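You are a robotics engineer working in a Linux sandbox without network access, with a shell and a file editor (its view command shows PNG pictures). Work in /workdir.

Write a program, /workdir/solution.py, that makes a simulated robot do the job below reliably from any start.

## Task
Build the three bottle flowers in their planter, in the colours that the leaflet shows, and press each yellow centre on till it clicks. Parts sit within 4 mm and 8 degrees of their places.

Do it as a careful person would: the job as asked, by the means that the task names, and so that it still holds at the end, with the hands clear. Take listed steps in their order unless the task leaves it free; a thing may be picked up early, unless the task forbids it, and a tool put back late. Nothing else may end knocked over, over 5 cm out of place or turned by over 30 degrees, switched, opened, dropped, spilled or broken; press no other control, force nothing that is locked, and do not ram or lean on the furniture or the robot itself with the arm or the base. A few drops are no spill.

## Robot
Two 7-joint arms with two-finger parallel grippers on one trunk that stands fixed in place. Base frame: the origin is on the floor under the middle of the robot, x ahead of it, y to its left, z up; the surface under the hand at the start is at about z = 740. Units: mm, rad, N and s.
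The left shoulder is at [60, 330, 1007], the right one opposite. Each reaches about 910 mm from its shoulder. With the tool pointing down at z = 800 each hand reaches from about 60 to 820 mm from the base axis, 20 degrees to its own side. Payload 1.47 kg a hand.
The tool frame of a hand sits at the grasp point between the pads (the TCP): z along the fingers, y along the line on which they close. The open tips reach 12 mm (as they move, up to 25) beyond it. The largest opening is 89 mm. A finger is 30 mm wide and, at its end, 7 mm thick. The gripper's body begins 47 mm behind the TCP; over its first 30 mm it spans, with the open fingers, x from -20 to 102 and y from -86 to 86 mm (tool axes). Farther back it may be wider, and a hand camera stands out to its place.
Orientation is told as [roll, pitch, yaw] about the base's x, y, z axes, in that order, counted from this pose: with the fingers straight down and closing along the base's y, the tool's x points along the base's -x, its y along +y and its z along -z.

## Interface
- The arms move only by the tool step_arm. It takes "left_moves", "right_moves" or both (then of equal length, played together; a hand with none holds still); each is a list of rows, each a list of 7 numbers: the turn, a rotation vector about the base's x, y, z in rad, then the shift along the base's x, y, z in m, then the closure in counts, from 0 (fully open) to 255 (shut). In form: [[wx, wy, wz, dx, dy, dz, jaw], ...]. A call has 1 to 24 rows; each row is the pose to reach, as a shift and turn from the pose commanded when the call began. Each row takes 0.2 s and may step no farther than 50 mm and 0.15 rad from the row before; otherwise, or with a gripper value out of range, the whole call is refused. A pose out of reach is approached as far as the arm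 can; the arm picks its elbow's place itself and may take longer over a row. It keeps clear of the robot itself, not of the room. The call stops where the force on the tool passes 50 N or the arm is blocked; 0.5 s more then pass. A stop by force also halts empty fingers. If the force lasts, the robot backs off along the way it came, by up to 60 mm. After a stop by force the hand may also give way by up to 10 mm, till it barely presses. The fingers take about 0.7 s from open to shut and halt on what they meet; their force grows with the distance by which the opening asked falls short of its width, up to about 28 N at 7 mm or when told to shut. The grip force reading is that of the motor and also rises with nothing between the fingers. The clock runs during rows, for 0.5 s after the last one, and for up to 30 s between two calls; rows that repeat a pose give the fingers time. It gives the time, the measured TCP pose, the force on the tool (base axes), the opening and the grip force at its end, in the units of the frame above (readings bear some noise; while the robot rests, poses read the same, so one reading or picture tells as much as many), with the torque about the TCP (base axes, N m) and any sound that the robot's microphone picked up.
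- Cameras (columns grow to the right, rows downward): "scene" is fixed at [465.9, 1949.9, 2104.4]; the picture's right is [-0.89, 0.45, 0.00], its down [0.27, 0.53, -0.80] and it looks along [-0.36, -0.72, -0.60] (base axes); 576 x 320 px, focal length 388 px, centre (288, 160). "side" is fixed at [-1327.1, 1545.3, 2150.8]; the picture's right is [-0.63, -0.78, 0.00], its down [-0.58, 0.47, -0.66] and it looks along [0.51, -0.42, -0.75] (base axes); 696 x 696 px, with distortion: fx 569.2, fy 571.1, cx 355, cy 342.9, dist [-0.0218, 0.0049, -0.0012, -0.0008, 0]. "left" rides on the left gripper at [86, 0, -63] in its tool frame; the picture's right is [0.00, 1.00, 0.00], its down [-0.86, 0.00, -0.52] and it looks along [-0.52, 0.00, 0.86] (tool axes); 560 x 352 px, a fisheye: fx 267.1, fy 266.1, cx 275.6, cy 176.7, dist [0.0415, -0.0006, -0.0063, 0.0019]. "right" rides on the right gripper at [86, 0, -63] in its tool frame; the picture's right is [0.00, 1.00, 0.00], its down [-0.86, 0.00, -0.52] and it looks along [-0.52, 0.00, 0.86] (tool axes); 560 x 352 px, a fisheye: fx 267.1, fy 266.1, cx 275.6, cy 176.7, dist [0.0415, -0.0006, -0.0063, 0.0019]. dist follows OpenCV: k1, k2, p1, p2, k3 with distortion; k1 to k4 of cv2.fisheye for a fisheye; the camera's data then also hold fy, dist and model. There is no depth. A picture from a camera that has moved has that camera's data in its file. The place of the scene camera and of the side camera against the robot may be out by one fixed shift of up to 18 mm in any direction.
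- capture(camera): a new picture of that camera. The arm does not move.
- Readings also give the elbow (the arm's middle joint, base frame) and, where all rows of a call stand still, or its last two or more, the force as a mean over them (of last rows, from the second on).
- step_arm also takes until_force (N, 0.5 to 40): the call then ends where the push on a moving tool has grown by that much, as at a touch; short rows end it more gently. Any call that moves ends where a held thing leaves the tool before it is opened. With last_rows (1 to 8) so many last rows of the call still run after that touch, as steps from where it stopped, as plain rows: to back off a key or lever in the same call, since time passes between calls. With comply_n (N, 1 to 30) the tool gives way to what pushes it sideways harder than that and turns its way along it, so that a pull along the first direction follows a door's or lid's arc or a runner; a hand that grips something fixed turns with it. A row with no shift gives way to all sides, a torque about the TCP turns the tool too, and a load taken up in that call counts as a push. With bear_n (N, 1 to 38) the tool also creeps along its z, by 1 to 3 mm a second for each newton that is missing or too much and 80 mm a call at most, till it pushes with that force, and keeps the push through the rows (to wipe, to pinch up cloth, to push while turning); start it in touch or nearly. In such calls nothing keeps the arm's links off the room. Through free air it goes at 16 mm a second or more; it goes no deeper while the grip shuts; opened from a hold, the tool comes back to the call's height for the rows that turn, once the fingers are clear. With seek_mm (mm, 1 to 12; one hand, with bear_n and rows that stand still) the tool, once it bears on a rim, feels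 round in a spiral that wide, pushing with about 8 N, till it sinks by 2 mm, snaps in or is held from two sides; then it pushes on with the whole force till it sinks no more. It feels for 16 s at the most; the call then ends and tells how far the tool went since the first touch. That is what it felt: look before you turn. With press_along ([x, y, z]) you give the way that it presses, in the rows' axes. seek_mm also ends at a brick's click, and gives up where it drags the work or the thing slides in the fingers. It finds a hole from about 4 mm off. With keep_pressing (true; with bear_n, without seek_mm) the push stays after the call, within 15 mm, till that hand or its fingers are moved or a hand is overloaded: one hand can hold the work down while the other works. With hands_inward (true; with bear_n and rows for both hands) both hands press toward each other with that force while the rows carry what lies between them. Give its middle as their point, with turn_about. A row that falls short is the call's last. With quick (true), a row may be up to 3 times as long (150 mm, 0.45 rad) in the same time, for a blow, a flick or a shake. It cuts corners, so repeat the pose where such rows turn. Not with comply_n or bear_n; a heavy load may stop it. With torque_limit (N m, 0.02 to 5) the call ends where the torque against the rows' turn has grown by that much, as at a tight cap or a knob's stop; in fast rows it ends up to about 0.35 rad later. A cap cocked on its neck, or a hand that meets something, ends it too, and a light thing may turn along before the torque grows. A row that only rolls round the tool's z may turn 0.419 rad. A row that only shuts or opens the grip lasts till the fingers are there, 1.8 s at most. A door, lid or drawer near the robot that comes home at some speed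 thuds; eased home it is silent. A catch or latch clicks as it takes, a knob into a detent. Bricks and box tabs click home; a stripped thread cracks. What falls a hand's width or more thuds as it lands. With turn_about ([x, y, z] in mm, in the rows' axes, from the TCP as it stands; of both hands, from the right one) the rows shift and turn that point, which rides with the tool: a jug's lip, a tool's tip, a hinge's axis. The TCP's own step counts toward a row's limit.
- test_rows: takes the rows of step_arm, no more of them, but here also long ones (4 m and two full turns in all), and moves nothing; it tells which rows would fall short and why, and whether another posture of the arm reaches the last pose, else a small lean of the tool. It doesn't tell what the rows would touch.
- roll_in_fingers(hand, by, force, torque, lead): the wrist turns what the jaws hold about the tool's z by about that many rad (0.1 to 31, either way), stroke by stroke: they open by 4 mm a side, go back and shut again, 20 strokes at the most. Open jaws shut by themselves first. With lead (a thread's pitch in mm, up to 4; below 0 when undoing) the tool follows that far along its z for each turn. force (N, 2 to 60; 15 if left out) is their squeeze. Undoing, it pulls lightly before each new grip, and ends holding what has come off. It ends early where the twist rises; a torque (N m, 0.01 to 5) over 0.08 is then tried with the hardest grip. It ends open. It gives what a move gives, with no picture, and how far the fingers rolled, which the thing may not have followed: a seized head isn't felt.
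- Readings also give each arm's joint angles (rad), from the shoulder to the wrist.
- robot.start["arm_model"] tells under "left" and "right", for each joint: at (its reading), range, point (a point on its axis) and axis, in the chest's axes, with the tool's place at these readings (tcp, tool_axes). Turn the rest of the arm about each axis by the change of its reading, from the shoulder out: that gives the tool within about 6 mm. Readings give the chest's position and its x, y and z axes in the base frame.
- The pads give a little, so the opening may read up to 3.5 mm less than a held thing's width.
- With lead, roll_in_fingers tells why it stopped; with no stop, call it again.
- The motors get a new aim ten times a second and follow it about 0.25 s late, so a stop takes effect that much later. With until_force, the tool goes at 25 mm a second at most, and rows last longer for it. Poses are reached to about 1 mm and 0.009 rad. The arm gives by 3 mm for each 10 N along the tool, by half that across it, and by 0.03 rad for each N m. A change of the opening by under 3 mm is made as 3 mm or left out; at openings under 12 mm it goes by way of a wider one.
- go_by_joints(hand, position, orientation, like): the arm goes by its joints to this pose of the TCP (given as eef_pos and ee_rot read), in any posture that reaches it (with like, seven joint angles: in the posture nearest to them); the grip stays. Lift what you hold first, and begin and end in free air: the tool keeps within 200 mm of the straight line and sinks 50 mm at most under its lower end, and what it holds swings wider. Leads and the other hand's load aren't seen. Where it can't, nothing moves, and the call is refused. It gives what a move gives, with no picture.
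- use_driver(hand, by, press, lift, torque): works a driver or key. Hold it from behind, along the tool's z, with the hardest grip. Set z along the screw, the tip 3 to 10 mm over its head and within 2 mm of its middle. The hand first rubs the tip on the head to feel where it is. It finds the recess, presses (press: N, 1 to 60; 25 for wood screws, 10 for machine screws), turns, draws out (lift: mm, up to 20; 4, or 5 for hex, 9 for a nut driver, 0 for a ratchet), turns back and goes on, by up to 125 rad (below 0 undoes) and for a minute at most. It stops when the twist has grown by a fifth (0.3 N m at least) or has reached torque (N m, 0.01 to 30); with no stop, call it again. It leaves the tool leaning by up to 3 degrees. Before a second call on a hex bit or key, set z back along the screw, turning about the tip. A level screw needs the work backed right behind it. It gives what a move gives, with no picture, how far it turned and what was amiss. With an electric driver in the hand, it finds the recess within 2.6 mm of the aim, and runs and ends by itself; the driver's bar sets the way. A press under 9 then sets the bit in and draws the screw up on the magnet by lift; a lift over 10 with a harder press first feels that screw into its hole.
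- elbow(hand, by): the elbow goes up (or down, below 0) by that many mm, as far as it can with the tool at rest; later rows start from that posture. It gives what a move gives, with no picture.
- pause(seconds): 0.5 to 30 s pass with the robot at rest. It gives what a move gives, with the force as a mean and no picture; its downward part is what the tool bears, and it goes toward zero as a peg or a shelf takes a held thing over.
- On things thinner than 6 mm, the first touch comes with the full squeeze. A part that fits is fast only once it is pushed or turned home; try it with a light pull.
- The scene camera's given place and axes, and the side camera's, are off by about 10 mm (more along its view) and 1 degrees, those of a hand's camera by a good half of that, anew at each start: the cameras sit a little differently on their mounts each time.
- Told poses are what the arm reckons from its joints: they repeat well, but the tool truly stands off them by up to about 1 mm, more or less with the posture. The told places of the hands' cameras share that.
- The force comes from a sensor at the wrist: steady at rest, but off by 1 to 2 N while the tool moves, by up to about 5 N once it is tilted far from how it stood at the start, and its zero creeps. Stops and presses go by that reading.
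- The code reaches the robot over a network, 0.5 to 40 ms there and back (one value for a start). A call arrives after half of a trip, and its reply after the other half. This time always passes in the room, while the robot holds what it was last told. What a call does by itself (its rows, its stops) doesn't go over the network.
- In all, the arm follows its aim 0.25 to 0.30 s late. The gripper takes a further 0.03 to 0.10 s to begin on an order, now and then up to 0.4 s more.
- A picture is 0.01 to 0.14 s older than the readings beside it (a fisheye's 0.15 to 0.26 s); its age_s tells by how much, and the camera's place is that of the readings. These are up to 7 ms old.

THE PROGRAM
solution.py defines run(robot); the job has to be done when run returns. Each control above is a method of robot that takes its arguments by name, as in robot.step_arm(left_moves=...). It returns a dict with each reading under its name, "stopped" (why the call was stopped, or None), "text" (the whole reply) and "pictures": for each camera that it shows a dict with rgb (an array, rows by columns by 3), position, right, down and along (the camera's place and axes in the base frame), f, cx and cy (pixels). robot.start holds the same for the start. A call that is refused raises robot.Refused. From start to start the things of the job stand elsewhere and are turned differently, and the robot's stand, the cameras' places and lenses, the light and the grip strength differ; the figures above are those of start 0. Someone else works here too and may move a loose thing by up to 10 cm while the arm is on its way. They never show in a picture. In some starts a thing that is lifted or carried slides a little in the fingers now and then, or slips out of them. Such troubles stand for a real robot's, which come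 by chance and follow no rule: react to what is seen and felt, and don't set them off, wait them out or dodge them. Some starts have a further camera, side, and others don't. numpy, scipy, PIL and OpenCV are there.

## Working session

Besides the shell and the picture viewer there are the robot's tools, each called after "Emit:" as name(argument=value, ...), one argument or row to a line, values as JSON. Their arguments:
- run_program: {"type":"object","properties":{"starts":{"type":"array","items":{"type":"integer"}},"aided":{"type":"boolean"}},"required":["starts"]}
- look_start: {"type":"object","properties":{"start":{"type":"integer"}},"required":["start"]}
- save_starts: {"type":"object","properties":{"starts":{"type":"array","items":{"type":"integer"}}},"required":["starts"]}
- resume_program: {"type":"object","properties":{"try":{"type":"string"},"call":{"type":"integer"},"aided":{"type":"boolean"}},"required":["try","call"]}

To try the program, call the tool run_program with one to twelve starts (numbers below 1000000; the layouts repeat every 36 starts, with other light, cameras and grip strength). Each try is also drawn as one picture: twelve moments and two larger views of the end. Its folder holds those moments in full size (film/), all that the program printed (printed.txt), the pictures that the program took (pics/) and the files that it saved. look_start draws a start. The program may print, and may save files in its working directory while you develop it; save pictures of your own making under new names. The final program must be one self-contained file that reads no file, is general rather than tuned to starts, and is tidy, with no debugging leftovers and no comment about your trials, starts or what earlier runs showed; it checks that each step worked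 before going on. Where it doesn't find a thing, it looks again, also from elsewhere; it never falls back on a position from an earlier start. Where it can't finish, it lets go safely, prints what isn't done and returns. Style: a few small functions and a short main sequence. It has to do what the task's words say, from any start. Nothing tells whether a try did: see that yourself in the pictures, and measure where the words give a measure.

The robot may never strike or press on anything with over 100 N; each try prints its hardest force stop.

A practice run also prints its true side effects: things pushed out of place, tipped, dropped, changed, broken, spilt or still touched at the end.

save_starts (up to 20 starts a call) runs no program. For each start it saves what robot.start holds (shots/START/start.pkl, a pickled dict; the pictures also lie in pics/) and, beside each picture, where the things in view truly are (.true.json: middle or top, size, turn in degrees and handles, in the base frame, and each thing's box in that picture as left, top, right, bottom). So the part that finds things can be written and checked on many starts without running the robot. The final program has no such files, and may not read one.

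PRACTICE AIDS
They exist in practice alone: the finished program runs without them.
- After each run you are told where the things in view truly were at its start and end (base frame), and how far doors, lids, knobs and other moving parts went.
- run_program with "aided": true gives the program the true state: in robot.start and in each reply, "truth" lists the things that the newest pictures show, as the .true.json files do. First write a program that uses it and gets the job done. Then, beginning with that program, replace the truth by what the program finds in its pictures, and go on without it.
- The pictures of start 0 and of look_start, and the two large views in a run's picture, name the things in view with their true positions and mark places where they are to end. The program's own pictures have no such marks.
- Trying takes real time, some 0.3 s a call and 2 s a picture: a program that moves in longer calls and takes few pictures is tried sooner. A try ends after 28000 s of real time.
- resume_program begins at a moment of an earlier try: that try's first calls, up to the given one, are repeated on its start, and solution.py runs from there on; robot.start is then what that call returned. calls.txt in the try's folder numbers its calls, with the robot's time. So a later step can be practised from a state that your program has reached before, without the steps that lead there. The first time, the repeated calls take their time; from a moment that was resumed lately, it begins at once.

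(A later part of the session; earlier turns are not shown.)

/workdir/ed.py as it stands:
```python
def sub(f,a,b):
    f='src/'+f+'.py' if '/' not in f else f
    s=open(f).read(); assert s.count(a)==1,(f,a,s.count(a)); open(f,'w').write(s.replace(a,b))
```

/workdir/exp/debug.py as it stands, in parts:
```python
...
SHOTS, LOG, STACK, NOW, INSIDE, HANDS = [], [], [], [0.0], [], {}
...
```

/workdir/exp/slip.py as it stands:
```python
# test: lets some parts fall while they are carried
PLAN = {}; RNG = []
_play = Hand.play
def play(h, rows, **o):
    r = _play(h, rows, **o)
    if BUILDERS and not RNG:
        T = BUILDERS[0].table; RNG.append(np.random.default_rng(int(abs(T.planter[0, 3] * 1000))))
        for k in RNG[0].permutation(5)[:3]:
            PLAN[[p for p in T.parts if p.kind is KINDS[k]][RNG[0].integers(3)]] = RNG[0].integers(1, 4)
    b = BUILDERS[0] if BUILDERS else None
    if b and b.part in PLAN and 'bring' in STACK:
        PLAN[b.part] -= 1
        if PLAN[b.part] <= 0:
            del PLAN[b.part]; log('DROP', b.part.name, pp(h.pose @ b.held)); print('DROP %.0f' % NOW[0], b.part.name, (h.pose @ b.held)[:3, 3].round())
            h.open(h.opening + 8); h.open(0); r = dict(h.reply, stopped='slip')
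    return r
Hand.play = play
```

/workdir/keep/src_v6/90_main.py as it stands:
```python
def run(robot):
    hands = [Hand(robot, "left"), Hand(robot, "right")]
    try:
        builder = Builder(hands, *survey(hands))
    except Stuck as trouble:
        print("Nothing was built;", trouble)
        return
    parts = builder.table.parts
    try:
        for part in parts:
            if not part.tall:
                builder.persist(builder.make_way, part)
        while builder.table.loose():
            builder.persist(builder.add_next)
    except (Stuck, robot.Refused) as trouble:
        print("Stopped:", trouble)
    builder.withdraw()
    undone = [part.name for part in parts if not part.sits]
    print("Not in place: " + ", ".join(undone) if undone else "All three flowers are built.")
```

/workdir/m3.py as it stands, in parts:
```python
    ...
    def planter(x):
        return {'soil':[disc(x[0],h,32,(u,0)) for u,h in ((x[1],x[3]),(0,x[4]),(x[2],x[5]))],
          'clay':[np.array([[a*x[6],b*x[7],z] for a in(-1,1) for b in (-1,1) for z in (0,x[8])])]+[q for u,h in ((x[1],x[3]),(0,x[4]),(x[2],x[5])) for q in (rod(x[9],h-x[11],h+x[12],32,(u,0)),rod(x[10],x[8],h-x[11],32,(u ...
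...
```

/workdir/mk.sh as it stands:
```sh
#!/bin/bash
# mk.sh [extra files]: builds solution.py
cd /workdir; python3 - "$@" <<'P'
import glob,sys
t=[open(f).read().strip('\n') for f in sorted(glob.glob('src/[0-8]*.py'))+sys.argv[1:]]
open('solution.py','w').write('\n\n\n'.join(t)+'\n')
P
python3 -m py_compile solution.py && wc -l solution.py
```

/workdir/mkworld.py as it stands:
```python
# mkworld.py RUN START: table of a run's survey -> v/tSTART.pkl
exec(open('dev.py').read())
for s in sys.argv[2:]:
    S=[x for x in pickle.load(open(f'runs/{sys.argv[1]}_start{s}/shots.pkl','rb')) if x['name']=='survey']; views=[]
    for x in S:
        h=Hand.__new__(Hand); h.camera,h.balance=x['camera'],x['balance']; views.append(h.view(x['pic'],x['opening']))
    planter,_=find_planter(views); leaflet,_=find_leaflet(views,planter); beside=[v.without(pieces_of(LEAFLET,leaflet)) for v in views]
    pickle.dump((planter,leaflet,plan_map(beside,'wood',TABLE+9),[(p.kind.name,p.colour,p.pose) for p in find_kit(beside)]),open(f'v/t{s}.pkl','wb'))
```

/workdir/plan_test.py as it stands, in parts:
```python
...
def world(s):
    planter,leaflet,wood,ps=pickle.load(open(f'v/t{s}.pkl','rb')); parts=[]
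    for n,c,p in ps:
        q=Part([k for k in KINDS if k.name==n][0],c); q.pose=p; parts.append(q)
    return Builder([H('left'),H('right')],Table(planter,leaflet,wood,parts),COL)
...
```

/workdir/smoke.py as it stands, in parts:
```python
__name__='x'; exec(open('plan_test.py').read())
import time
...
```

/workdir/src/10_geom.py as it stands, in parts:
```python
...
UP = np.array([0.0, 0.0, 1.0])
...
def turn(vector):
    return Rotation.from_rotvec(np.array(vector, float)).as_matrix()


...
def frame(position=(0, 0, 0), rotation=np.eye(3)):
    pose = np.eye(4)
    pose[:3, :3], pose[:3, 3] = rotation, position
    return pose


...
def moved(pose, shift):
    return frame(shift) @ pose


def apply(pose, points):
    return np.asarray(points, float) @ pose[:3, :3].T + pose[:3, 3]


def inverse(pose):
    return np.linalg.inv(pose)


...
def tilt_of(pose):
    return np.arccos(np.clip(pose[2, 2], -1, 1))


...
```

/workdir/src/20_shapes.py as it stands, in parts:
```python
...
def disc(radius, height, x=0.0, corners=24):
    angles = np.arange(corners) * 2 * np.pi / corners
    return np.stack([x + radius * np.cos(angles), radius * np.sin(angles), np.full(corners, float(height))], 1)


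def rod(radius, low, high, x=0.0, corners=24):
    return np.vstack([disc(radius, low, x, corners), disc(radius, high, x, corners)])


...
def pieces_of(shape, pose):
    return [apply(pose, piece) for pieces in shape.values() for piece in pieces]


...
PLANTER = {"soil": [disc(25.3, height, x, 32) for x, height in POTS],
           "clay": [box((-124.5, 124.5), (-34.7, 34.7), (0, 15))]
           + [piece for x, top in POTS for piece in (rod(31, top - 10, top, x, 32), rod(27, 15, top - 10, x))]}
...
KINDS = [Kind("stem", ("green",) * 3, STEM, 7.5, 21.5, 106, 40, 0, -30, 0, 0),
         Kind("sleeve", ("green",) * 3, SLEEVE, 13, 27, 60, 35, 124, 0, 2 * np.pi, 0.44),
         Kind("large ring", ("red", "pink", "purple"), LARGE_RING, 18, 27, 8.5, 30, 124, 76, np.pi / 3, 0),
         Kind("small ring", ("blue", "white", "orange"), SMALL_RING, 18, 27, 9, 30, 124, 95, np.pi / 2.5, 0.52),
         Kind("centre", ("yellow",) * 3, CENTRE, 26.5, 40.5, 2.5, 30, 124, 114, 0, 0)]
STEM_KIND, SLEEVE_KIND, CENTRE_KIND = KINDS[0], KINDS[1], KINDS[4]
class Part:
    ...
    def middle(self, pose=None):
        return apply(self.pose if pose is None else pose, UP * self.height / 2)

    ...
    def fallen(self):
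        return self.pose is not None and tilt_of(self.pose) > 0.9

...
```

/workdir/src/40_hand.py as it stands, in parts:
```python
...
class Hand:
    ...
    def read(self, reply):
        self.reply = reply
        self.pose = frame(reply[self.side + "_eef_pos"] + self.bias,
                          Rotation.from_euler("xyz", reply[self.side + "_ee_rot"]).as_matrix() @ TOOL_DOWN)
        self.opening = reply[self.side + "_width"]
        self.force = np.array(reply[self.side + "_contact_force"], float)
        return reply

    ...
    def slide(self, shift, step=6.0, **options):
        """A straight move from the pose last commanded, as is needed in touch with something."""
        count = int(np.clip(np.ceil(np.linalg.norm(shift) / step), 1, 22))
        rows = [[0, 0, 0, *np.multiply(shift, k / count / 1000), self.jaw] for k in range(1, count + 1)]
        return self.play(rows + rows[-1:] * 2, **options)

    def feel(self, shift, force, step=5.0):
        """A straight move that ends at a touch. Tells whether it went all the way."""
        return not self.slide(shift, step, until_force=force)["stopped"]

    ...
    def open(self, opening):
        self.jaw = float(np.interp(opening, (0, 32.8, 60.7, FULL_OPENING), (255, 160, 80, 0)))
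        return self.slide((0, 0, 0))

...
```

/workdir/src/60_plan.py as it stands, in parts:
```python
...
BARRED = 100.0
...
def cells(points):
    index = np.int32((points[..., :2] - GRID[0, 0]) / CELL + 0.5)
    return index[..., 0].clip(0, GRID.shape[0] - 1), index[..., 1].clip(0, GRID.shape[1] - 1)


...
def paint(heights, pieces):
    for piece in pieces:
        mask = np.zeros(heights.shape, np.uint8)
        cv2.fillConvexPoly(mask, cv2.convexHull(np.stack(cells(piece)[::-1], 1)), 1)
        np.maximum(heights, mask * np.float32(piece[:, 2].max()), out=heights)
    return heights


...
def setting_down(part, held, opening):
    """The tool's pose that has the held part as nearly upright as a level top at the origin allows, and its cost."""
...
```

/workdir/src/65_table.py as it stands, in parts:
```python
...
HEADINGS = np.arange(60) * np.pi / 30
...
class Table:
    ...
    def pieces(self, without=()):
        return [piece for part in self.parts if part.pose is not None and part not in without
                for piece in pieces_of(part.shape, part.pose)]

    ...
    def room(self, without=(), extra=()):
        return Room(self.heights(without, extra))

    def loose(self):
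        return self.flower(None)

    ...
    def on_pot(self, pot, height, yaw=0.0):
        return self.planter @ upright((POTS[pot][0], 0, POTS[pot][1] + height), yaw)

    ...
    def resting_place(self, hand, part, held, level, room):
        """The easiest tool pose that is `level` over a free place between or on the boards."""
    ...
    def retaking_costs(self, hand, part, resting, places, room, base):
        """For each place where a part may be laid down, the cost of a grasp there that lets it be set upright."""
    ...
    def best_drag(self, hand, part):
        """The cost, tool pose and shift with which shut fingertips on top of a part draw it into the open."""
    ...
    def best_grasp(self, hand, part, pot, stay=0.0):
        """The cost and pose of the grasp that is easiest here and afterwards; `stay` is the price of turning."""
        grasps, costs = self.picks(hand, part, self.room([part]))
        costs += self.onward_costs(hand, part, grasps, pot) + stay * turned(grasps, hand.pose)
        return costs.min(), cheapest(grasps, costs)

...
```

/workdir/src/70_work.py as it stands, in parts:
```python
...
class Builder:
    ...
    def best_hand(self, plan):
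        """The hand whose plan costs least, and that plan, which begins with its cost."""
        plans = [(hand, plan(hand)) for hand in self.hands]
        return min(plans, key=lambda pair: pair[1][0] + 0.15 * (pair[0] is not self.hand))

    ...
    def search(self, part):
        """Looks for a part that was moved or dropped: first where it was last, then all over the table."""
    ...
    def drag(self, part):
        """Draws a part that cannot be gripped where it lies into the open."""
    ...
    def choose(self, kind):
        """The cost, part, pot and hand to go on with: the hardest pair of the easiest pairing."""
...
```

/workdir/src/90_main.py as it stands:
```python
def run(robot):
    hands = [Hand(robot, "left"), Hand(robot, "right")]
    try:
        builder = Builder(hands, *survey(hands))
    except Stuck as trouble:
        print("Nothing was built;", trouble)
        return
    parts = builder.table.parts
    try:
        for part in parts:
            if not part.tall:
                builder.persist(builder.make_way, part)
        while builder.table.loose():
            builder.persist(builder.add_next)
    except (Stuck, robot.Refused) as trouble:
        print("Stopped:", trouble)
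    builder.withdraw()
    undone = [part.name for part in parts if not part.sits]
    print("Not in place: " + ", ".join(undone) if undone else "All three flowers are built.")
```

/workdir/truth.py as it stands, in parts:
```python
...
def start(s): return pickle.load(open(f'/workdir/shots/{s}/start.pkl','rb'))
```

```bash
cd /workdir; python3 - <<'E'
from ed import sub
sub('60_plan','''def setting_down(part, held, opening):
    """The tool's pose that has the held part as nearly upright as a level top at the origin allows, and its cost."""
''','''def setting_down(part, lay, held, opening):
    """The tool's pose that has the held part as nearly upright as a level top at the origin allows, and its cost.

    A tall part that would not stay standing is laid down as it lay.
    """
''')
sub('60_plan''',''' + 2 * (part.tall and (abs(allowed - lean) > 0.08 or drop > 3))''','')
sub('60_plan','''drop - low)), cost
    return best
''','''drop - low)), cost
    if part.kind is STEM_KIND or part.tall and best[1] > 0.08:
        return moved(lay, UP * part.kind.width / 2 - part.middle(lay)) @ inverse(held), 2.5
    return best
''')
sub('65_table','''        return np.array([4 * setting_down(part, inverse(grasp) @ part.pose, part.play())[1] for grasp in grasps])''','''        return 4 * np.array([setting_down(part, part.pose, held, part.play())[1] for held in inverse(grasps) @ part.pose])''')
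sub('70_work','''        level = setting_down(part, held, self.play)[0]
        if part.kind is STEM_KIND or part.tall and tilt_of(level @ held) > 0.08:
            level = moved(self.origin, UP * part.kind.width / 2 - part.middle(self.origin)) @ inverse(held)
''','''        level = setting_down(part, self.origin, held, self.play)[0]
''')
sub('65_table','for heading in HEADINGS[::3] for lean in (0, 0.3, 0.6)])','for heading in HEADINGS[::3] for lean in (0, 0.3, 0.6, 0.9, 1.1)])')
sub('70_work','''            hand.slide(-UP * 2)
            hand.feel(shift, 12)
''','''            hand.slide(shift, 4.5, bear_n=5, press_along=[0, 0, -1])
''')
E
cat > rec_test.py <<'E'
# rec_test.py KIND SEED N : kinematic recovery loop after a drop
__name__='x'; exec(open('plan_test.py').read())
rng=np.random.default_rng(int(sys.argv[2])); K=KINDS[int(sys.argv[1])]
def drop(T,part,start,near):
    Hh=paint(T.ground.copy(),pieces_of(PLANTER,T.planter)+T.pieces([part]))
    Hh=paint(T.ground.copy(),pieces_of(PLANTER,T.planter)+[q for p in T.loose() if p is not part for q in pieces_of(p.shape,p.pose)])
    while 1:
        t=1 if near else rng.random()**2; xy=start[:2]*(1-t)+T.planter[:2,3]*t+rng.normal(0,50,2)*(1,1+near)
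        way=turn(UP*rng.uniform(0,7))@(turn([np.pi/2,0,0]) if part.tall or (K is CENTRE_KIND and rng.random()<.3) else np.eye(3) if rng.random()<.4 else turn([np.pi-(.21 if K.period and rng.random()<.7 else 0),0,0]))
        if K is SLEEVE_KIND: way=way@turn(UP*np.pi*rng.integers(2))
        pose=frame([*xy,0],way)@frame(-UP*part.height/2); c=apply(pose,np.vstack([part.corners,rod(3,0,1)+UP*part.height/2]+[disc(4,h) for h in np.arange(0,part.height,8)]))
        g=Hh[cells(c)]
        if g.max()<750 and g.max()==g.min() and T.planter[0,3]-150<xy[0]<850: return moved(pose,UP*(g.max()-c[:,2].min()))
W=[int(f[3:-4]) for f in sorted(glob.glob('v/t*.pkl'))]; fails=0
for rep in range(int(sys.argv[3])):
    s=rng.choice(W); B=world(s); T=B.table; n=rng.integers(3)
    for k in KINDS[:KINDS.index(K)+1]:
        for pot,p in enumerate([p for p in T.parts if p.kind is k]):
            if k is K and pot==n: part=p; break
            p.pot=pot; p.pose=T.on_pot(pot,k.seat,k.yaw)
    part.pose=drop(T,part,part.pose[:3,3],rep%2); o=f'{s}:{(inverse(T.planter)@frame(part.middle()))[:2,3].round().astype(int)} t{tilt_of(part.pose):.1f}'; t0=time.process_time()
    for it in range(8):
        cost,p,pot,h=B.choose(K)
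        if cost<BARRED:
            o+=f' {"PUT" if p is part else "other"}{cost:.1f}'; p.pot=pot; p.pose=T.on_pot(pot,K.seat,K.yaw)
            if p is part: break
            continue
        h,(c,g)=B.best_hand(lambda h:T.best_grasp(h,p,None))
        if c<BARRED:
            held,lay,play=inverse(g)@p.pose,p.pose,p.play(); room=T.room([p]); p.pose=None
            goal=T.resting_place(h,p,held,setting_down(p,lay,held,play)[0],room); q=goal@held; tl=tilt_of(q); o+=f' move{c:.1f}>{tl:.1f}'
            g0=T.ground[cells(p.middle(q))]
            if not p.tall and tl>.08:
                way=np.eye(3) if tl<(1.6 if K.period else .8) else turn([np.pi,0,0]) if K.period or tl>2.4 else turn(UP*np.arctan2(q[1,2],q[0,2]))@turn([0,np.pi/2,0])
                q=frame(p.middle(q),way)@frame(-UP*p.height/2)
            p.pose=moved(q,UP*(g0-apply(q,p.corners)[:,2].min()))
        else:
            h,(c,tool,shift)=B.best_hand(lambda h:T.best_drag(h,p)); o+=f' drag{c:.1f}'
            if c>=BARRED: o+=' STUCK'; fails+=1; break
            p.pose=moved(p.pose,shift)
    else: o+=' LOOP'; fails+=1
    print(o,'%.0fs'%(time.process_time()-t0),flush=True)
print(K.name,'fails',fails)
E
(python3 rec_test.py 1 1 20 > o1.txt 2>&1 & python3 rec_test.py 2 1 20 > o2.txt 2>&1; wait); cat o1.txt o2.txt
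```

```text
40:[ 238 -146] t1.6 move1.3>0.0 other0.3 PUT0.0 3s
41:[-65 102] t1.6 move0.3>0.0 other0.2 other0.1 PUT0.0 7s
42:[287 -97] t1.6 move0.3>0.0 PUT0.1 1s
48:[-76 -75] t1.6 move14.3>1.6 move0.0>0.0 other0.2 other0.1 PUT0.1 13s
40:[261  -9] t1.6 move0.9>0.0 other0.3 other0.3 PUT0.0 7s
37:[14 87] t1.6 move0.3>0.0 PUT0.1 3s
52:[134 -53] t1.6 move22.0>1.6 move0.0>0.0 PUT0.2 9s
118:[106 133] t1.6 drag1.0 move0.5>0.0 other0.0 other0.0 PUT0.0 9s
118:[ 225 -104] t1.6 move0.0>0.0 PUT0.0 1s
122:[-145  -73] t1.6 move0.1>0.0 PUT0.2 3s
118:[261  26] t1.6 move2.0>0.0 other0.1 PUT0.0 8s
51:[ 40 -91] t1.6 move0.6>0.0 other1.0 other0.2 PUT0.1 10s
53:[250 -98] t1.6 move4.3>0.0 PUT0.1 3s
119:[-212   50] t1.6 move0.6>0.0 other0.2 PUT0.0 4s
53:[305 -61] t1.6 move4.3>0.0 PUT0.2 1s
118:[-242   83] t1.6 move10.0>1.6 move0.0>0.0 PUT0.8 3s
43:[223 111] t1.6 move1.4>0.0 PUT0.4 6s
119:[-219  -62] t1.6 move10.0>1.6 move0.0>0.0 other0.2 PUT0.2 10s
37:[298 -51] t1.6 move1.3>0.1 PUT0.1 2s
42:[ 70 -78] t1.6 move10.0>1.6 move0.0>0.0 PUT0.4 2s
sleeve fails 0
40:[-269  -77] t2.9 move5.5>1.3 other0.3 PUT0.2 5s
118:[  4 101] t2.9 drag2.4 move22.7>1.8 move6.3>1.5 PUT0.1 8s
123:[-278  -33] t0.0 PUT0.9 1s
41:[-287  -48] t3.1 move6.0>1.5 PUT0.2 3s
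46:[-319  -19] t0.0 PUT0.5 1s
55:[99 91] t2.9 drag4.6 move19.6>2.3 move6.1>1.5 PUT0.2 9s
42:[ -71 -132] t2.9 move6.8>1.7 move5.8>1.5 other0.2 other0.1 PUT0.1 6s
45:[246 -12] t0.0 other1.5 PUT0.1 1s
53:[-344  -36] t0.0 PUT0.2 1s
120:[210 120] t2.9 move6.8>1.7 move6.0>1.5 PUT0.2 6s
52:[ -22 -117] t2.9 move9.6>1.6 move6.1>1.5 PUT0.2 5s
55:[ 5 93] t0.0 PUT1.8 1s
43:[-267  -85] t2.9 move5.8>1.3 PUT0.1 2s
52:[49 77] t0.0 PUT0.5 1s
55:[-159  101] t0.0 PUT0.0 0s
52:[-120 -103] t2.9 move6.9>1.7 move6.0>1.5 PUT0.7 3s
120:[-361 -174] t0.0 PUT0.5 1s
49:[29 90] t0.0 PUT1.4 1s
121:[-264   13] t0.0 PUT0.2 1s
120:[  5 -76] t2.9 move8.5>1.3 PUT0.2 4s
large ring fails 0
```

```bash
cd /workdir; python3 - <<'E'
from ed import sub
sub('65_table','''            costs += self.retaking_costs(hand, part, resting, places, room, BARRED * (costs >= BARRED)).clip(0, 20)''','''            costs += self.retaking_costs(hand, part, resting, places, room, BARRED * (costs >= BARRED)).clip(0, 20) / 4''')
E
(python3 rec_test.py 4 2 24 > o1.txt 2>&1 & (python3 rec_test.py 3 2 16; python3 rec_test.py 0 2 16) > o2.txt 2>&1; wait); cat o1.txt o2.txt
```

```text
51:[ 500 -105] t0.0 other0.9 other0.3 PUT0.3 8s
52:[191 -17] t1.6 move2.6>0.4 PUT0.6 11s
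40:[ 19 117] t1.6 drag104.5 STUCK 3s
55:[241 -83] t3.1 move7.5>1.6 move2.3>0.1 PUT1.0 22s
49:[327  30] t1.6 move3.6>0.1 PUT2.7 2s
118:[-95  84] t0.0 PUT4.3 1s
48:[246   5] t1.6 move2.9>0.1 other1.5 PUT0.7 5s
51:[42 80] t0.0 PUT1.7 6s
46:[-56 -80] t1.6 move24.5>0.1 other5.7 PUT1.4 6s
52:[-139  -64] t1.6 move6.9>1.4 move2.3>0.1 other0.3 PUT0.1 15s
122:[-79 -77] t0.0 PUT4.3 1s
120:[210 -49] t0.0 other0.9 PUT0.5 3s
118:[19 58] t3.1 drag101.5 STUCK 9s
49:[-222  -90] t3.1 move7.8>1.6 move2.3>0.1 PUT0.1 5s
38:[593  16] t1.6 move2.5>0.6 PUT1.4 9s
42:[-184  178] t3.1 move8.8>1.7 move2.2>0.4 other7.2 PUT0.7 18s
51:[-22 -97] t3.1 move7.7>1.6 move2.3>0.1 other0.9 PUT0.1 7s
49:[ 43 -85] t1.6 drag1.9 move28.6>1.2 move2.1>0.4 other0.4 other0.3 PUT0.0 28s
118:[ 84 -53] t3.1 drag101.8 STUCK 3s
42:[  59 -108] t3.1 move7.3>1.7 move2.2>0.4 other7.2 PUT0.7 13s
42:[ 21 196] t3.1 drag18.0 move7.6>1.7 move2.0>0.4 PUT0.7 11s
122:[123 -71] t1.6 move6.7>1.3 move2.3>0.4 PUT1.0 4s
118:[  50 -104] t1.6 move4.6>1.1 move1.9>0.4 other0.4 PUT0.0 7s
120:[169 -22] t1.6 move24.1>0.6 PUT0.4 2s
centre fails 3
51:[-288  241] t0.0 other0.4 PUT0.2 2s
48:[ -94 -113] t3.1 move6.1>1.5 PUT0.1 4s
123:[-69 132] t2.9 move8.9>1.7 move6.1>1.5 PUT0.0 5s
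122:[-29  91] t0.0 PUT2.2 2s
41:[ 55 -96] t0.0 PUT1.2 1s
48:[85 65] t3.1 move7.7>1.5 PUT0.1 4s
121:[-68  78] t2.9 move6.7>1.4 other0.3 PUT0.1 6s
41:[ 60 -67] t3.1 move9.2>1.6 PUT0.2 5s
44:[-267   -8] t2.9 move7.1>1.7 move6.1>1.5 other0.4 other0.2 PUT0.2 9s
40:[-72  68] t2.9 drag104.7 STUCK 4s
45:[-232  -56] t0.0 PUT0.3 1s
120:[257  89] t0.0 PUT0.1 1s
123:[-110  104] t0.0 PUT0.4 1s
40:[-158  -20] t2.9 drag2.1 move5.8>1.3 PUT0.1 7s
45:[-136   58] t0.0 PUT4.2 2s
119:[-118  -78] t0.0 PUT3.2 3s
small ring fails 1
51:[193 -11] t1.6 PUT0.9 7s
41:[-36  88] t1.6 PUT0.1 4s
48:[250  12] t1.6 PUT0.0 4s
111:[ 53 -72] t1.6 PUT0.4 2s
44:[246  26] t1.6 PUT1.0 3s
120:[ -32 -101] t1.6 PUT0.1 5s
40:[  30 -116] t1.6 PUT1.1 4s
122:[-75  82] t1.6 PUT16.7 1s
111:[22 57] t1.6 drag7.6 PUT2.7 15s
45:[ 55 126] t1.6 PUT4.0 1s
111:[152 -85] t1.6 PUT0.3 2s
46:[ -15 -108] t1.6 PUT0.8 4s
120:[ 65 117] t1.6 PUT0.5 1s
49:[130 -36] t1.6 PUT2.3 3s
42:[ 478 -151] t1.6 PUT0.5 5s
53:[-35 -68] t1.6 drag1.8 PUT0.4 10s
stem fails 0
```

```bash
cd /workdir; awk 'length>120' src/*.py; cat > exp/dragtest.py <<'E'
# test: drags each fallen part once
DRAGGED = []; _rearrange = Builder.rearrange
def rearrange(b, part, room):
    if part.fallen() and part not in DRAGGED and min(b.table.best_drag(h, part)[0] for h in b.hands) < BARRED:
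        DRAGGED.append(part); was = part.middle(); b.drag(part); aim = part.last_seen; b.search(part)
        print('DRAG %.0f' % NOW[0], part.name, (aim - was).round(), (part.middle() - was).round())
    else: _rearrange(b, part, room)
Builder.rearrange = rearrange
E
./mk.sh src/90_main.py exp/debug.py exp/slip.py exp/dragtest.py
```

```text
        return 4 * np.array([setting_down(part, part.pose, held, part.play())[1] for held in inverse(grasps) @ part.pose])
1819 solution.py
```

Emit:
run_program(
  starts=[118,120,122,123,124,125,126,127],
)

```text
start 118: the program ran to its end; ended at 1160 s after 665 calls; force stops 0; side effects: none; picture: runs/026_start118/film.png
truly, at the start (base frame, mm): plaster planter middle [626.0, -66.0, 780.0], turned -76.0 degrees; flower stem middle [577.0, -472.0, 826.0], turned -88.0 degrees; leaf sleeve middle [567.0, -390.0, 787.0], turned -88.0 degrees; large petal ring middle [847.0, 239.0, 749.0], turned 92.0 degrees; small petal ring middle [534.0, 428.0, 749.0], turned 119.0 degrees; flower stem middle [662.0, -468.0, 826.0], turned -88.0 degrees; leaf sleeve middle [659.0, -386.0, 787.0], turned -88.0 degrees; large petal ring middle [503.0, 311.0, 758.0], turned 76.0 degrees; small petal ring middle [442.0, 221.0, 749.0], turned 71.0 degrees; flower stem middle [747.0, -465.0, 826.0], turned -88.0 degrees; leaf sleeve middle [750.0, -382.0, 787.0], turned -88.0 degrees; large petal ring middle [726.0, 464.0, 749.0], turned 103.0 degrees; small petal ring middle [761.0, 40.0, 749.0], turned 113.0 degrees; flower centre middle [484.0, 11.0, 747.0], turned -135.0 degrees; flower centre middle [741.0, -179.0, 747.0], turned -144.0 degrees; flower centre middle [461.0, -291.0, 747.0], turned -32.0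 degrees
truly, at the end (base frame, mm): plaster planter middle [626.0, -66.0, 780.0], turned -76.0 degrees; flower stem middle [627.0, -66.0, 867.0], turned -84.0 degrees; leaf sleeve middle [627.0, -67.0, 858.0], turned -51.0 degrees; large petal ring middle [603.0, 25.0, 885.0], turned 105.0 degrees; small petal ring middle [605.0, 26.0, 904.0], turned 25.0 degrees; flower stem middle [649.0, -157.0, 833.0], turned -86.0 degrees; leaf sleeve middle [650.0, -158.0, 824.0], turned -50.0 degrees; large petal ring middle [627.0, -66.0, 905.0], turned -15.0 degrees; small petal ring middle [627.0, -64.0, 924.0], turned 99.0 degrees; flower stem middle [602.0, 25.0, 847.0], turned -53.0 degrees; leaf sleeve middle [603.0, 24.0, 838.0], turned -51.0 degrees; large petal ring middle [650.0, -158.0, 871.0], turned 104.0 degrees; small petal ring middle [650.0, -155.0, 890.0], turned 97.0 degrees; flower centre middle [627.0, -66.0, 941.0], turned -132.0 degrees; flower centre middle [650.0, -157.0, 907.0], turned -51.0 degrees; flower centre middle [603.0, 25.0, 921.0], turned -29.0 degrees
DROP 304 green sleeve [ 597. -176.  939.]
heard 305 thud
Going on after a setback: the green sleeve has slipped out of the fingers
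DROP 562 red large ring [712. 372. 990.]
heard 564 thud
Going on after a setback: the red large ring has slipped out of the fingers
DROP 780 blue small ring [761.  40. 990.]
heard 781 thud
Going on after a setback: the blue small ring has slipped out of the fingers
All three flowers are built.
real 1836 cpu 152 pics 152

start 120: the program ran to its end; ended at 1493 s after 852 calls; force stops 0; side effects: none; picture: runs/026_start120/film.png
truly, at the start (base frame, mm): plaster planter middle [525.0, -114.0, 780.0], turned -100.0 degrees; flower stem middle [411.0, -516.0, 826.0], turned -93.0 degrees; leaf sleeve middle [409.0, -433.0, 787.0], turned -93.0 degrees; large petal ring middle [768.0, 259.0, 749.0], turned 169.0 degrees; small petal ring middle [632.0, 161.0, 749.0], turned 97.0 degrees; flower stem middle [496.0, -520.0, 826.0], turned -93.0 degrees; leaf sleeve middle [500.0, -438.0, 787.0], turned -93.0 degrees; large petal ring middle [353.0, 193.0, 758.0], turned 105.0 degrees; small petal ring middle [563.0, 73.0, 758.0], turned 115.0 degrees; flower stem middle [581.0, -525.0, 826.0], turned -93.0 degrees; leaf sleeve middle [592.0, -444.0, 787.0], turned -93.0 degrees; large petal ring middle [560.0, 385.0, 749.0], turned 145.0 degrees; small petal ring middle [307.0, 91.0, 750.0], turned -124.0 degrees; flower centre middle [337.0, -485.0, 747.0], turned 116.0 degrees; flower centre middle [357.0, -374.0, 753.0], turned -91.0 degrees; flower centre middle [666.0, -18.0, 747.0], turned -14.0 degrees
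truly, at the end (base frame, mm): plaster planter middle [525.0, -114.0, 780.0], turned -100.0 degrees; flower stem middle [508.0, -206.0, 833.0], turned -130.0 degrees; leaf sleeve middle [508.0, -207.0, 824.0], turned -75.0 degrees; large petal ring middle [543.0, -22.0, 885.0], turned 139.0 degrees; small petal ring middle [543.0, -21.0, 904.0], turned 73.0 degrees; flower stem middle [525.0, -114.0, 867.0], turned 54.0 degrees; leaf sleeve middle [542.0, -23.0, 838.0], turned -75.0 degrees; large petal ring middle [525.0, -113.0, 905.0], turned 80.0 degrees; small petal ring middle [524.0, -112.0, 924.0], turned 146.0 degrees; flower stem middle [542.0, -22.0, 847.0], turned -90.0 degrees; leaf sleeve middle [525.0, -115.0, 858.0], turned -76.0 degrees; large petal ring middle [508.0, -205.0, 871.0], turned -161.0 degrees; small petal ring middle [507.0, -206.0, 890.0], turned -142.0 degrees; flower centre middle [542.0, -22.0, 921.0], turned 117.0 degrees; flower centre middle [508.0, -206.0, 907.0], turned -95.0 degrees; flower centre middle [525.0, -113.0, 941.0], turned 10.0 degrees
DROP 162 green stem [476. -84. 849.]
heard 164 thud
Going on after a setback: the green stem has slipped out of the fingers
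DROP 516 green sleeve [ 478. -147.  974.]
heard 518 thud
Going on after a setback: the green sleeve has slipped out of the fingers
DRAG 664 green sleeve [ 0. 90.  0.] [ 7. 84.  0.]
Going on after a setback: the green sleeve had to be set right first
Going on after a setback: the green sleeve had to be set right first
Going on after a setback: the arm did not get there
Going on after a setback: the arm did not get there
DROP 1212 orange small ring [619. 144. 955.]
heard 1213 thud
Going on after a setback: the orange small ring has slipped out of the fingers
All three flowers are built.
real 2349 cpu 214 pics 170

start 122: the program ran to its end; ended at 1479 s after 805 calls; force stops 0; side effects: none; picture: runs/026_start122/film.png
truly, at the start (base frame, mm): plaster planter middle [486.0, 30.0, 780.0], turned -85.0 degrees; flower stem middle [423.0, -338.0, 826.0], turned -90.0 degrees; leaf sleeve middle [416.0, -256.0, 787.0], turned -90.0 degrees; large petal ring middle [689.0, 551.0, 749.0], turned 75.0 degrees; small petal ring middle [329.0, 170.0, 749.0], turned 84.0 degrees; flower stem middle [508.0, -338.0, 826.0], turned -90.0 degrees; leaf sleeve middle [508.0, -256.0, 787.0], turned -90.0 degrees; large petal ring middle [341.0, 328.0, 755.0], turned -64.0 degrees; small petal ring middle [443.0, 519.0, 749.0], turned -177.0 degrees; flower stem middle [593.0, -338.0, 826.0], turned -90.0 degrees; leaf sleeve middle [600.0, -256.0, 787.0], turned -90.0 degrees; large petal ring middle [490.0, 422.0, 758.0], turned -90.0 degrees; small petal ring middle [632.0, 114.0, 749.0], turned 63.0 degrees; flower centre middle [384.0, 62.0, 747.0], turned 11.0 degrees; flower centre middle [408.0, -68.0, 747.0], turned -65.0 degrees; flower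 centre middle [542.0, -424.0, 747.0], turned 13.0 degrees
truly, at the end (base frame, mm): plaster planter middle [487.0, 30.0, 780.0], turned -86.0 degrees; flower stem middle [480.0, 124.0, 847.0], turned -49.0 degrees; leaf sleeve middle [480.0, 124.0, 838.0], turned -61.0 degrees; large petal ring middle [480.0, 125.0, 885.0], turned 94.0 degrees; small petal ring middle [481.0, 127.0, 904.0], turned 88.0 degrees; leaf sleeve middle [487.0, 29.0, 858.0], turned -61.0 degrees; large petal ring middle [487.0, 30.0, 905.0], turned -146.0 degrees; small petal ring middle [485.0, 31.0, 924.0], turned 160.0 degrees; flower stem middle [486.0, 30.0, 867.0], turned -141.0 degrees; leaf sleeve middle [494.0, -64.0, 824.0], turned -60.0 degrees; large petal ring middle [494.0, -64.0, 871.0], turned -145.0 degrees; small petal ring middle [495.0, -65.0, 890.0], turned -56.0 degrees; flower centre middle [494.0, -63.0, 907.0], turned -20.0 degrees; flower centre middle [486.0, 30.0, 941.0], turned -79.0 degrees; flower centre middle [480.0, 125.0, 921.0], turned 77.0 degrees; flower first parts board middle [490.0, 351.0, 750.0], turned -90.0 degrees
DROP 202 green stem [ 584. -319.  949.]
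heard 203 thud
Going on after a setback: the green stem has slipped out of the fingers
Going on after a setback: the green sleeve is not where it was
DRAG 604 green sleeve [-22.  39.   0.] [-20.  33.  -0.]
Going on after a setback: the green sleeve had to be set right first
Going on after a setback: the green sleeve had to be set right first
DROP 868 pink large ring [408. 153. 974.]
heard 869 thud
Going on after a setback: the pink large ring has slipped out of the fingers
DROP 1065 white small ring [472. 317. 973.]
heard 1067 thud
Going on after a setback: the white small ring has slipped out of the fingers
All three flowers are built.
real 2289 cpu 269 pics 170

start 123: the program ran to its end; ended at 1569 s after 873 calls; force stops 0; side effects: none; picture: runs/026_start123/film.png
truly, at the start (base frame, mm): plaster planter middle [390.0, -122.0, 780.0], turned -81.0 degrees; flower stem middle [305.0, -495.0, 826.0], turned -90.0 degrees; leaf sleeve middle [298.0, -413.0, 787.0], turned -90.0 degrees; large petal ring middle [683.0, 398.0, 749.0], turned -51.0 degrees; small petal ring middle [522.0, -22.0, 749.0], turned -92.0 degrees; flower stem middle [390.0, -495.0, 826.0], turned -90.0 degrees; leaf sleeve middle [390.0, -413.0, 787.0], turned -90.0 degrees; large petal ring middle [274.0, 350.0, 751.0], turned 125.0 degrees; small petal ring middle [294.0, 243.0, 758.0], turned 12.0 degrees; flower stem middle [475.0, -495.0, 826.0], turned -90.0 degrees; leaf sleeve middle [482.0, -413.0, 787.0], turned -90.0 degrees; large petal ring middle [389.0, 349.0, 751.0], turned -93.0 degrees; small petal ring middle [571.0, 229.0, 749.0], turned -11.0 degrees; flower centre middle [350.0, -426.0, 756.0], turned -16.0 degrees; flower centre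 middle [508.0, -114.0, 747.0], turned -71.0 degrees; flower centre middle [387.0, -552.0, 747.0], turned 100.0 degrees
truly, at the end (base frame, mm): plaster planter middle [390.0, -122.0, 780.0], turned -81.0 degrees; flower stem middle [375.0, -29.0, 847.0], turned -43.0 degrees; leaf sleeve middle [391.0, -123.0, 858.0], turned -55.0 degrees; large petal ring middle [375.0, -29.0, 885.0], turned -80.0 degrees; small petal ring middle [374.0, -30.0, 904.0], turned -122.0 degrees; flower stem middle [390.0, -122.0, 867.0], turned -134.0 degrees; leaf sleeve middle [375.0, -30.0, 838.0], turned -55.0 degrees; large petal ring middle [390.0, -121.0, 905.0], turned -140.0 degrees; small petal ring middle [392.0, -123.0, 924.0], turned -50.0 degrees; flower stem middle [406.0, -215.0, 833.0], turned -66.0 degrees; leaf sleeve middle [406.0, -216.0, 824.0], turned -54.0 degrees; large petal ring middle [406.0, -215.0, 871.0], turned 160.0 degrees; small petal ring middle [408.0, -214.0, 890.0], turned 21.0 degrees; flower centre middle [375.0, -29.0, 921.0], turned 99.0 degrees; flower centre middle [406.0, -215.0, 907.0], turned -123.0 degrees; flower centre middle [391.0, -122.0, 941.0], turned 83.0 degrees
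DROP 168 green stem [ 424. -270.  816.]
Going on after a setback: the green stem has slipped out of the fingers
DROP 467 green sleeve [ 361. -202.  924.]
heard 469 thud
Going on after a setback: the green sleeve has slipped out of the fingers
DRAG 659 green sleeve [22. 39.  0.] [22. 39.  0.]
Going on after a setback: the green sleeve had to be set right first
Going on after a setback: the green sleeve had to be set right first
Going on after a setback: the green sleeve had to be set right first
DROP 1078 red large ring [391. 334. 965.]
heard 1079 thud
Going on after a setback: the red large ring has slipped out of the fingers
All three flowers are built.
real 2463 cpu 255 pics 171

start 124: the program ran to its end; ended at 1579 s after 717 calls; force stops 0; side effects: none; picture: runs/026_start124/film.png
truly, at the start (base frame, mm): plaster planter middle [527.0, 31.0, 780.0], turned -110.0 degrees; flower stem middle [405.0, -345.0, 826.0], turned -90.0 degrees; leaf sleeve middle [398.0, -263.0, 787.0], turned -90.0 degrees; large petal ring middle [778.0, 508.0, 749.0], turned 109.0 degrees; small petal ring middle [352.0, 354.0, 758.0], turned 116.0 degrees; flower stem middle [490.0, -345.0, 826.0], turned -90.0 degrees; leaf sleeve middle [490.0, -263.0, 787.0], turned -90.0 degrees; large petal ring middle [388.0, 180.0, 749.0], turned -169.0 degrees; small petal ring middle [551.0, 475.0, 758.0], turned 14.0 degrees; flower stem middle [575.0, -345.0, 826.0], turned -90.0 degrees; leaf sleeve middle [582.0, -263.0, 787.0], turned -90.0 degrees; large petal ring middle [362.0, 537.0, 751.0], turned 115.0 degrees; small petal ring middle [463.0, 557.0, 749.0], turned 147.0 degrees; flower centre middle [324.0, -27.0, 747.0], turned -179.0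 degrees; flower centre middle [551.0, -488.0, 747.0], turned 128.0 degrees; flower centre middle [360.0, 72.0, 747.0], turned -121.0 degrees
truly, at the end (base frame, mm): plaster planter middle [527.0, 31.0, 780.0], turned -110.0 degrees; flower stem middle [527.0, 31.0, 867.0], turned -71.0 degrees; leaf sleeve middle [560.0, 118.0, 838.0], turned -85.0 degrees; large petal ring middle [560.0, 118.0, 885.0], turned 71.0 degrees; small petal ring middle [559.0, 119.0, 904.0], turned 139.0 degrees; flower stem middle [495.0, -57.0, 833.0], turned -74.0 degrees; leaf sleeve middle [495.0, -58.0, 824.0], turned -85.0 degrees; large petal ring middle [527.0, 31.0, 906.0], turned 130.0 degrees; small petal ring middle [550.0, 84.0, 913.0], turned 6.0 degrees; flower stem middle [560.0, 119.0, 847.0], turned -97.0 degrees; leaf sleeve middle [528.0, 30.0, 858.0], turned -85.0 degrees; large petal ring middle [496.0, -57.0, 871.0], turned 129.0 degrees; small petal ring middle [495.0, -56.0, 890.0], turned 135.0 degrees; flower centre middle [324.0, -27.0, 747.0], turned -179.0 degrees; flower centre middle [551.0, -488.0, 747.0], turned 128.0 degrees; flower centre middle [360.0, 72.0, 747.0], turned -121.0 degrees
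DROP 111 green stem [469.  -6. 815.]
Going on after a setback: the green stem has slipped out of the fingers
Going on after a setback: the pink large ring is not where it was
DROP 876 white small ring [551.  82. 975.]
Going on after a setback: the white small ring has slipped out of the fingers
Stopped: the white small ring is lost
Not in place: white small ring, yellow centre, yellow centre, yellow centre
real 2635 cpu 740 pics 155

start 125: the program ran to its end; ended at 1081 s after 636 calls; force stops 0; side effects: none; picture: runs/026_start125/film.png
truly, at the start (base frame, mm): plaster planter middle [568.0, -112.0, 780.0], turned -81.0 degrees; flower stem middle [420.0, -503.0, 826.0], turned -91.0 degrees; leaf sleeve middle [414.0, -421.0, 787.0], turned -91.0 degrees; large petal ring middle [769.0, 236.0, 749.0], turned -137.0 degrees; small petal ring middle [440.0, -128.0, 749.0], turned 48.0 degrees; flower stem middle [505.0, -504.0, 826.0], turned -91.0 degrees; leaf sleeve middle [506.0, -422.0, 787.0], turned -91.0 degrees; large petal ring middle [401.0, 303.0, 756.0], turned -53.0 degrees; small petal ring middle [587.0, 80.0, 758.0], turned -74.0 degrees; flower stem middle [590.0, -505.0, 826.0], turned -91.0 degrees; leaf sleeve middle [598.0, -423.0, 787.0], turned -91.0 degrees; large petal ring middle [599.0, 195.0, 758.0], turned 13.0 degrees; small petal ring middle [425.0, 74.0, 758.0], turned -98.0 degrees; flower centre middle [383.0, -349.0, 756.0], turned -162.0 degrees; flower centre middle [678.0, -260.0, 747.0], turned 171.0 degrees; flower centre middle [639.0, -463.0, 756.0], turned -114.0 degrees
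truly, at the end (base frame, mm): plaster planter middle [568.0, -112.0, 780.0], turned -81.0 degrees; flower stem middle [569.0, -111.0, 867.0], turned -89.0 degrees; leaf sleeve middle [584.0, -205.0, 824.0], turned -56.0 degrees; large petal ring middle [554.0, -19.0, 885.0], turned -141.0 degrees; small petal ring middle [553.0, -17.0, 904.0], turned 93.0 degrees; flower stem middle [584.0, -204.0, 833.0], turned -67.0 degrees; leaf sleeve middle [569.0, -112.0, 858.0], turned -56.0 degrees; large petal ring middle [569.0, -111.0, 905.0], turned -141.0 degrees; small petal ring middle [570.0, -112.0, 924.0], turned -51.0 degrees; leaf sleeve middle [554.0, -20.0, 838.0], turned -56.0 degrees; large petal ring middle [584.0, -204.0, 871.0], turned 38.0 degrees; small petal ring middle [583.0, -205.0, 890.0], turned -123.0 degrees; flower centre middle [554.0, -19.0, 921.0], turned -156.0 degrees; flower centre middle [569.0, -111.0, 941.0], turned 162.0 degrees; flower centre middle [584.0, -204.0, 907.0], turned -117.0 degrees; flower second parts board middle [506.0, -409.0, 756.0], turned -91.0 degrees
DROP 200 green stem [ 521. -147.  855.]
heard 201 thud
Going on after a setback: the green stem has slipped out of the fingers
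DROP 691 orange small ring [ 447. -116.  954.]
heard 693 thud
Going on after a setback: the orange small ring has slipped out of the fingers
DROP 912 yellow centre [ 381. -350.  954.]
heard 913 thud
Going on after a setback: the yellow centre has slipped out of the fingers
All three flowers are built.
real 1696 cpu 134 pics 151

start 126: the program ran to its end; ended at 1556 s after 878 calls; force stops 0; side effects: none; picture: runs/026_start126/film.png
truly, at the start (base frame, mm): plaster planter middle [673.0, -107.0, 780.0], turned -73.0 degrees; flower stem middle [555.0, -495.0, 826.0], turned -90.0 degrees; leaf sleeve middle [548.0, -413.0, 787.0], turned -90.0 degrees; large petal ring middle [724.0, 334.0, 758.0], turned -72.0 degrees; small petal ring middle [451.0, 217.0, 750.0], turned 33.0 degrees; flower stem middle [640.0, -495.0, 826.0], turned -90.0 degrees; leaf sleeve middle [640.0, -413.0, 787.0], turned -90.0 degrees; large petal ring middle [518.0, -67.0, 749.0], turned 63.0 degrees; small petal ring middle [741.0, 89.0, 758.0], turned -30.0 degrees; flower stem middle [725.0, -495.0, 826.0], turned -90.0 degrees; leaf sleeve middle [732.0, -413.0, 787.0], turned -90.0 degrees; large petal ring middle [607.0, 275.0, 758.0], turned -88.0 degrees; small petal ring middle [492.0, 58.0, 752.0], turned -76.0 degrees; flower centre middle [846.0, -555.0, 747.0], turned 86.0 degrees; flower centre middle [793.0, -34.0, 747.0], turned 5.0 degrees; flower centre middle [607.0, -580.0, 747.0], turned 65.0 degrees
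truly, at the end (base frame, mm): plaster planter middle [673.0, -107.0, 780.0], turned -73.0 degrees; flower stem middle [673.0, -107.0, 867.0], turned -77.0 degrees; leaf sleeve middle [674.0, -108.0, 858.0], turned -48.0 degrees; large petal ring middle [646.0, -17.0, 885.0], turned -73.0 degrees; small petal ring middle [647.0, -17.0, 904.0], turned 28.0 degrees; flower stem middle [645.0, -17.0, 847.0], turned 76.0 degrees; leaf sleeve middle [646.0, -18.0, 838.0], turned -48.0 degrees; large petal ring middle [673.0, -107.0, 905.0], turned -74.0 degrees; small petal ring middle [675.0, -106.0, 924.0], turned 26.0 degrees; flower stem middle [700.0, -198.0, 833.0], turned -89.0 degrees; leaf sleeve middle [701.0, -199.0, 824.0], turned -56.0 degrees; large petal ring middle [699.0, -197.0, 871.0], turned -73.0 degrees; small petal ring middle [701.0, -199.0, 890.0], turned -44.0 degrees; flower centre middle [673.0, -107.0, 941.0], turned 63.0 degrees; flower centre middle [645.0, -17.0, 921.0], turned 2.0 degrees; flower centre middle [700.0, -198.0, 907.0], turned 63.0 degrees
DROP 198 green stem [ 626. -361.  854.]
heard 200 thud
Going on after a setback: the green stem has slipped out of the fingers
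Going on after a setback: the arm did not get there
DROP 614 green sleeve [ 649. -170.  939.]
Going on after a setback: the green sleeve has slipped out of the fingers
DRAG 724 green sleeve [  0. -45.   0.] [ -1. -43.   0.]
Going on after a setback: the green sleeve had to be set right first
Going on after a setback: the green sleeve had to be set right first
DROP 899 pink large ring [ 672. -152.  958.]
Going on after a setback: the pink large ring has slipped out of the fingers
Going on after a setback: the purple large ring has slipped out of the fingers
All three flowers are built.
real 2506 cpu 220 pics 191

start 127: the program ran to its end; ended at 1033 s after 584 calls; force stops 0; side effects: none; picture: runs/026_start127/film.png
truly, at the start (base frame, mm): plaster planter middle [604.0, 24.0, 780.0], turned -89.0 degrees; flower stem middle [494.0, -350.0, 826.0], turned -95.0 degrees; leaf sleeve middle [494.0, -267.0, 787.0], turned -95.0 degrees; large petal ring middle [697.0, 379.0, 758.0], turned -55.0 degrees; small petal ring middle [690.0, 531.0, 749.0], turned 155.0 degrees; flower stem middle [578.0, -358.0, 826.0], turned -95.0 degrees; leaf sleeve middle [586.0, -276.0, 787.0], turned -95.0 degrees; large petal ring middle [463.0, 129.0, 749.0], turned 116.0 degrees; small petal ring middle [730.0, 116.0, 749.0], turned 9.0 degrees; flower stem middle [663.0, -366.0, 826.0], turned -95.0 degrees; leaf sleeve middle [678.0, -285.0, 787.0], turned -95.0 degrees; large petal ring middle [452.0, 301.0, 755.0], turned 100.0 degrees; small petal ring middle [602.0, 307.0, 758.0], turned -85.0 degrees; flower centre middle [682.0, -481.0, 747.0], turned 173.0 degrees; flower centre middle [491.0, 31.0, 747.0], turned 138.0 degrees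; flower centre middle [498.0, -72.0, 747.0], turned -147.0 degrees
truly, at the end (base frame, mm): plaster planter middle [604.0, 24.0, 780.0], turned -89.0 degrees; flower stem middle [607.0, -70.0, 833.0], turned -56.0 degrees; leaf sleeve middle [605.0, 23.0, 858.0], turned -63.0 degrees; large petal ring middle [602.0, 118.0, 885.0], turned -149.0 degrees; small petal ring middle [600.0, 119.0, 904.0], turned 156.0 degrees; flower stem middle [604.0, 24.0, 867.0], turned -84.0 degrees; leaf sleeve middle [607.0, -71.0, 824.0], turned -62.0 degrees; large petal ring middle [604.0, 25.0, 905.0], turned 92.0 degrees; small petal ring middle [606.0, 25.0, 924.0], turned 13.0 degrees; flower stem middle [602.0, 118.0, 847.0], turned -39.0 degrees; leaf sleeve middle [602.0, 117.0, 838.0], turned -63.0 degrees; large petal ring middle [607.0, -70.0, 871.0], turned 32.0 degrees; small petal ring middle [608.0, -71.0, 890.0], turned -59.0 degrees; flower centre middle [604.0, 25.0, 941.0], turned 175.0 degrees; flower centre middle [557.0, -22.0, 747.0], turned 151.0 degrees; flower centre middle [602.0, 118.0, 921.0], turned -69.0 degrees
DROP 165 green stem [ 563. -229.  865.]
heard 166 thud
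Going on after a setback: the green stem has slipped out of the fingers
DROP 744 orange small ring [690. 531. 898.]
heard 746 thud
Going on after a setback: the orange small ring has slipped out of the fingers
DROP 858 yellow centre [490.  31. 975.]
heard 859 thud
Going on after a setback: the yellow centre has slipped out of the fingers
Stopped: the yellow centre is out of reach
Not in place: yellow centre
real 1646 cpu 149 pics 144
```

```bash
cd /workdir; grep -n "SETBACK" runs/026_start12[06]/log.txt | grep "get there\|purple" | cut -c1-120 | uniq -f5 | head
```

```text
runs/026_start120/log.txt:717:  848 . . . SETBACK the arm did not get there
runs/026_start120/log.txt:718:  848 . . SETBACK the arm did not get there
runs/026_start120/log.txt:719:  848 . SETBACK the arm did not get there
runs/026_start120/log.txt:776:  904 . . . SETBACK the arm did not get there
runs/026_start120/log.txt:777:  904 . . SETBACK the arm did not get there
runs/026_start120/log.txt:778:  904 . SETBACK the arm did not get there
runs/026_start126/log.txt:278:  305 . . . SETBACK the arm did not get there
runs/026_start126/log.txt:279:  305 . . SETBACK the arm did not get there
runs/026_start126/log.txt:280:  305 . SETBACK the arm did not get there
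runs/026_start126/log.txt:941: 1062 . . . SETBACK the purple large ring has slipped out of the fingers
```

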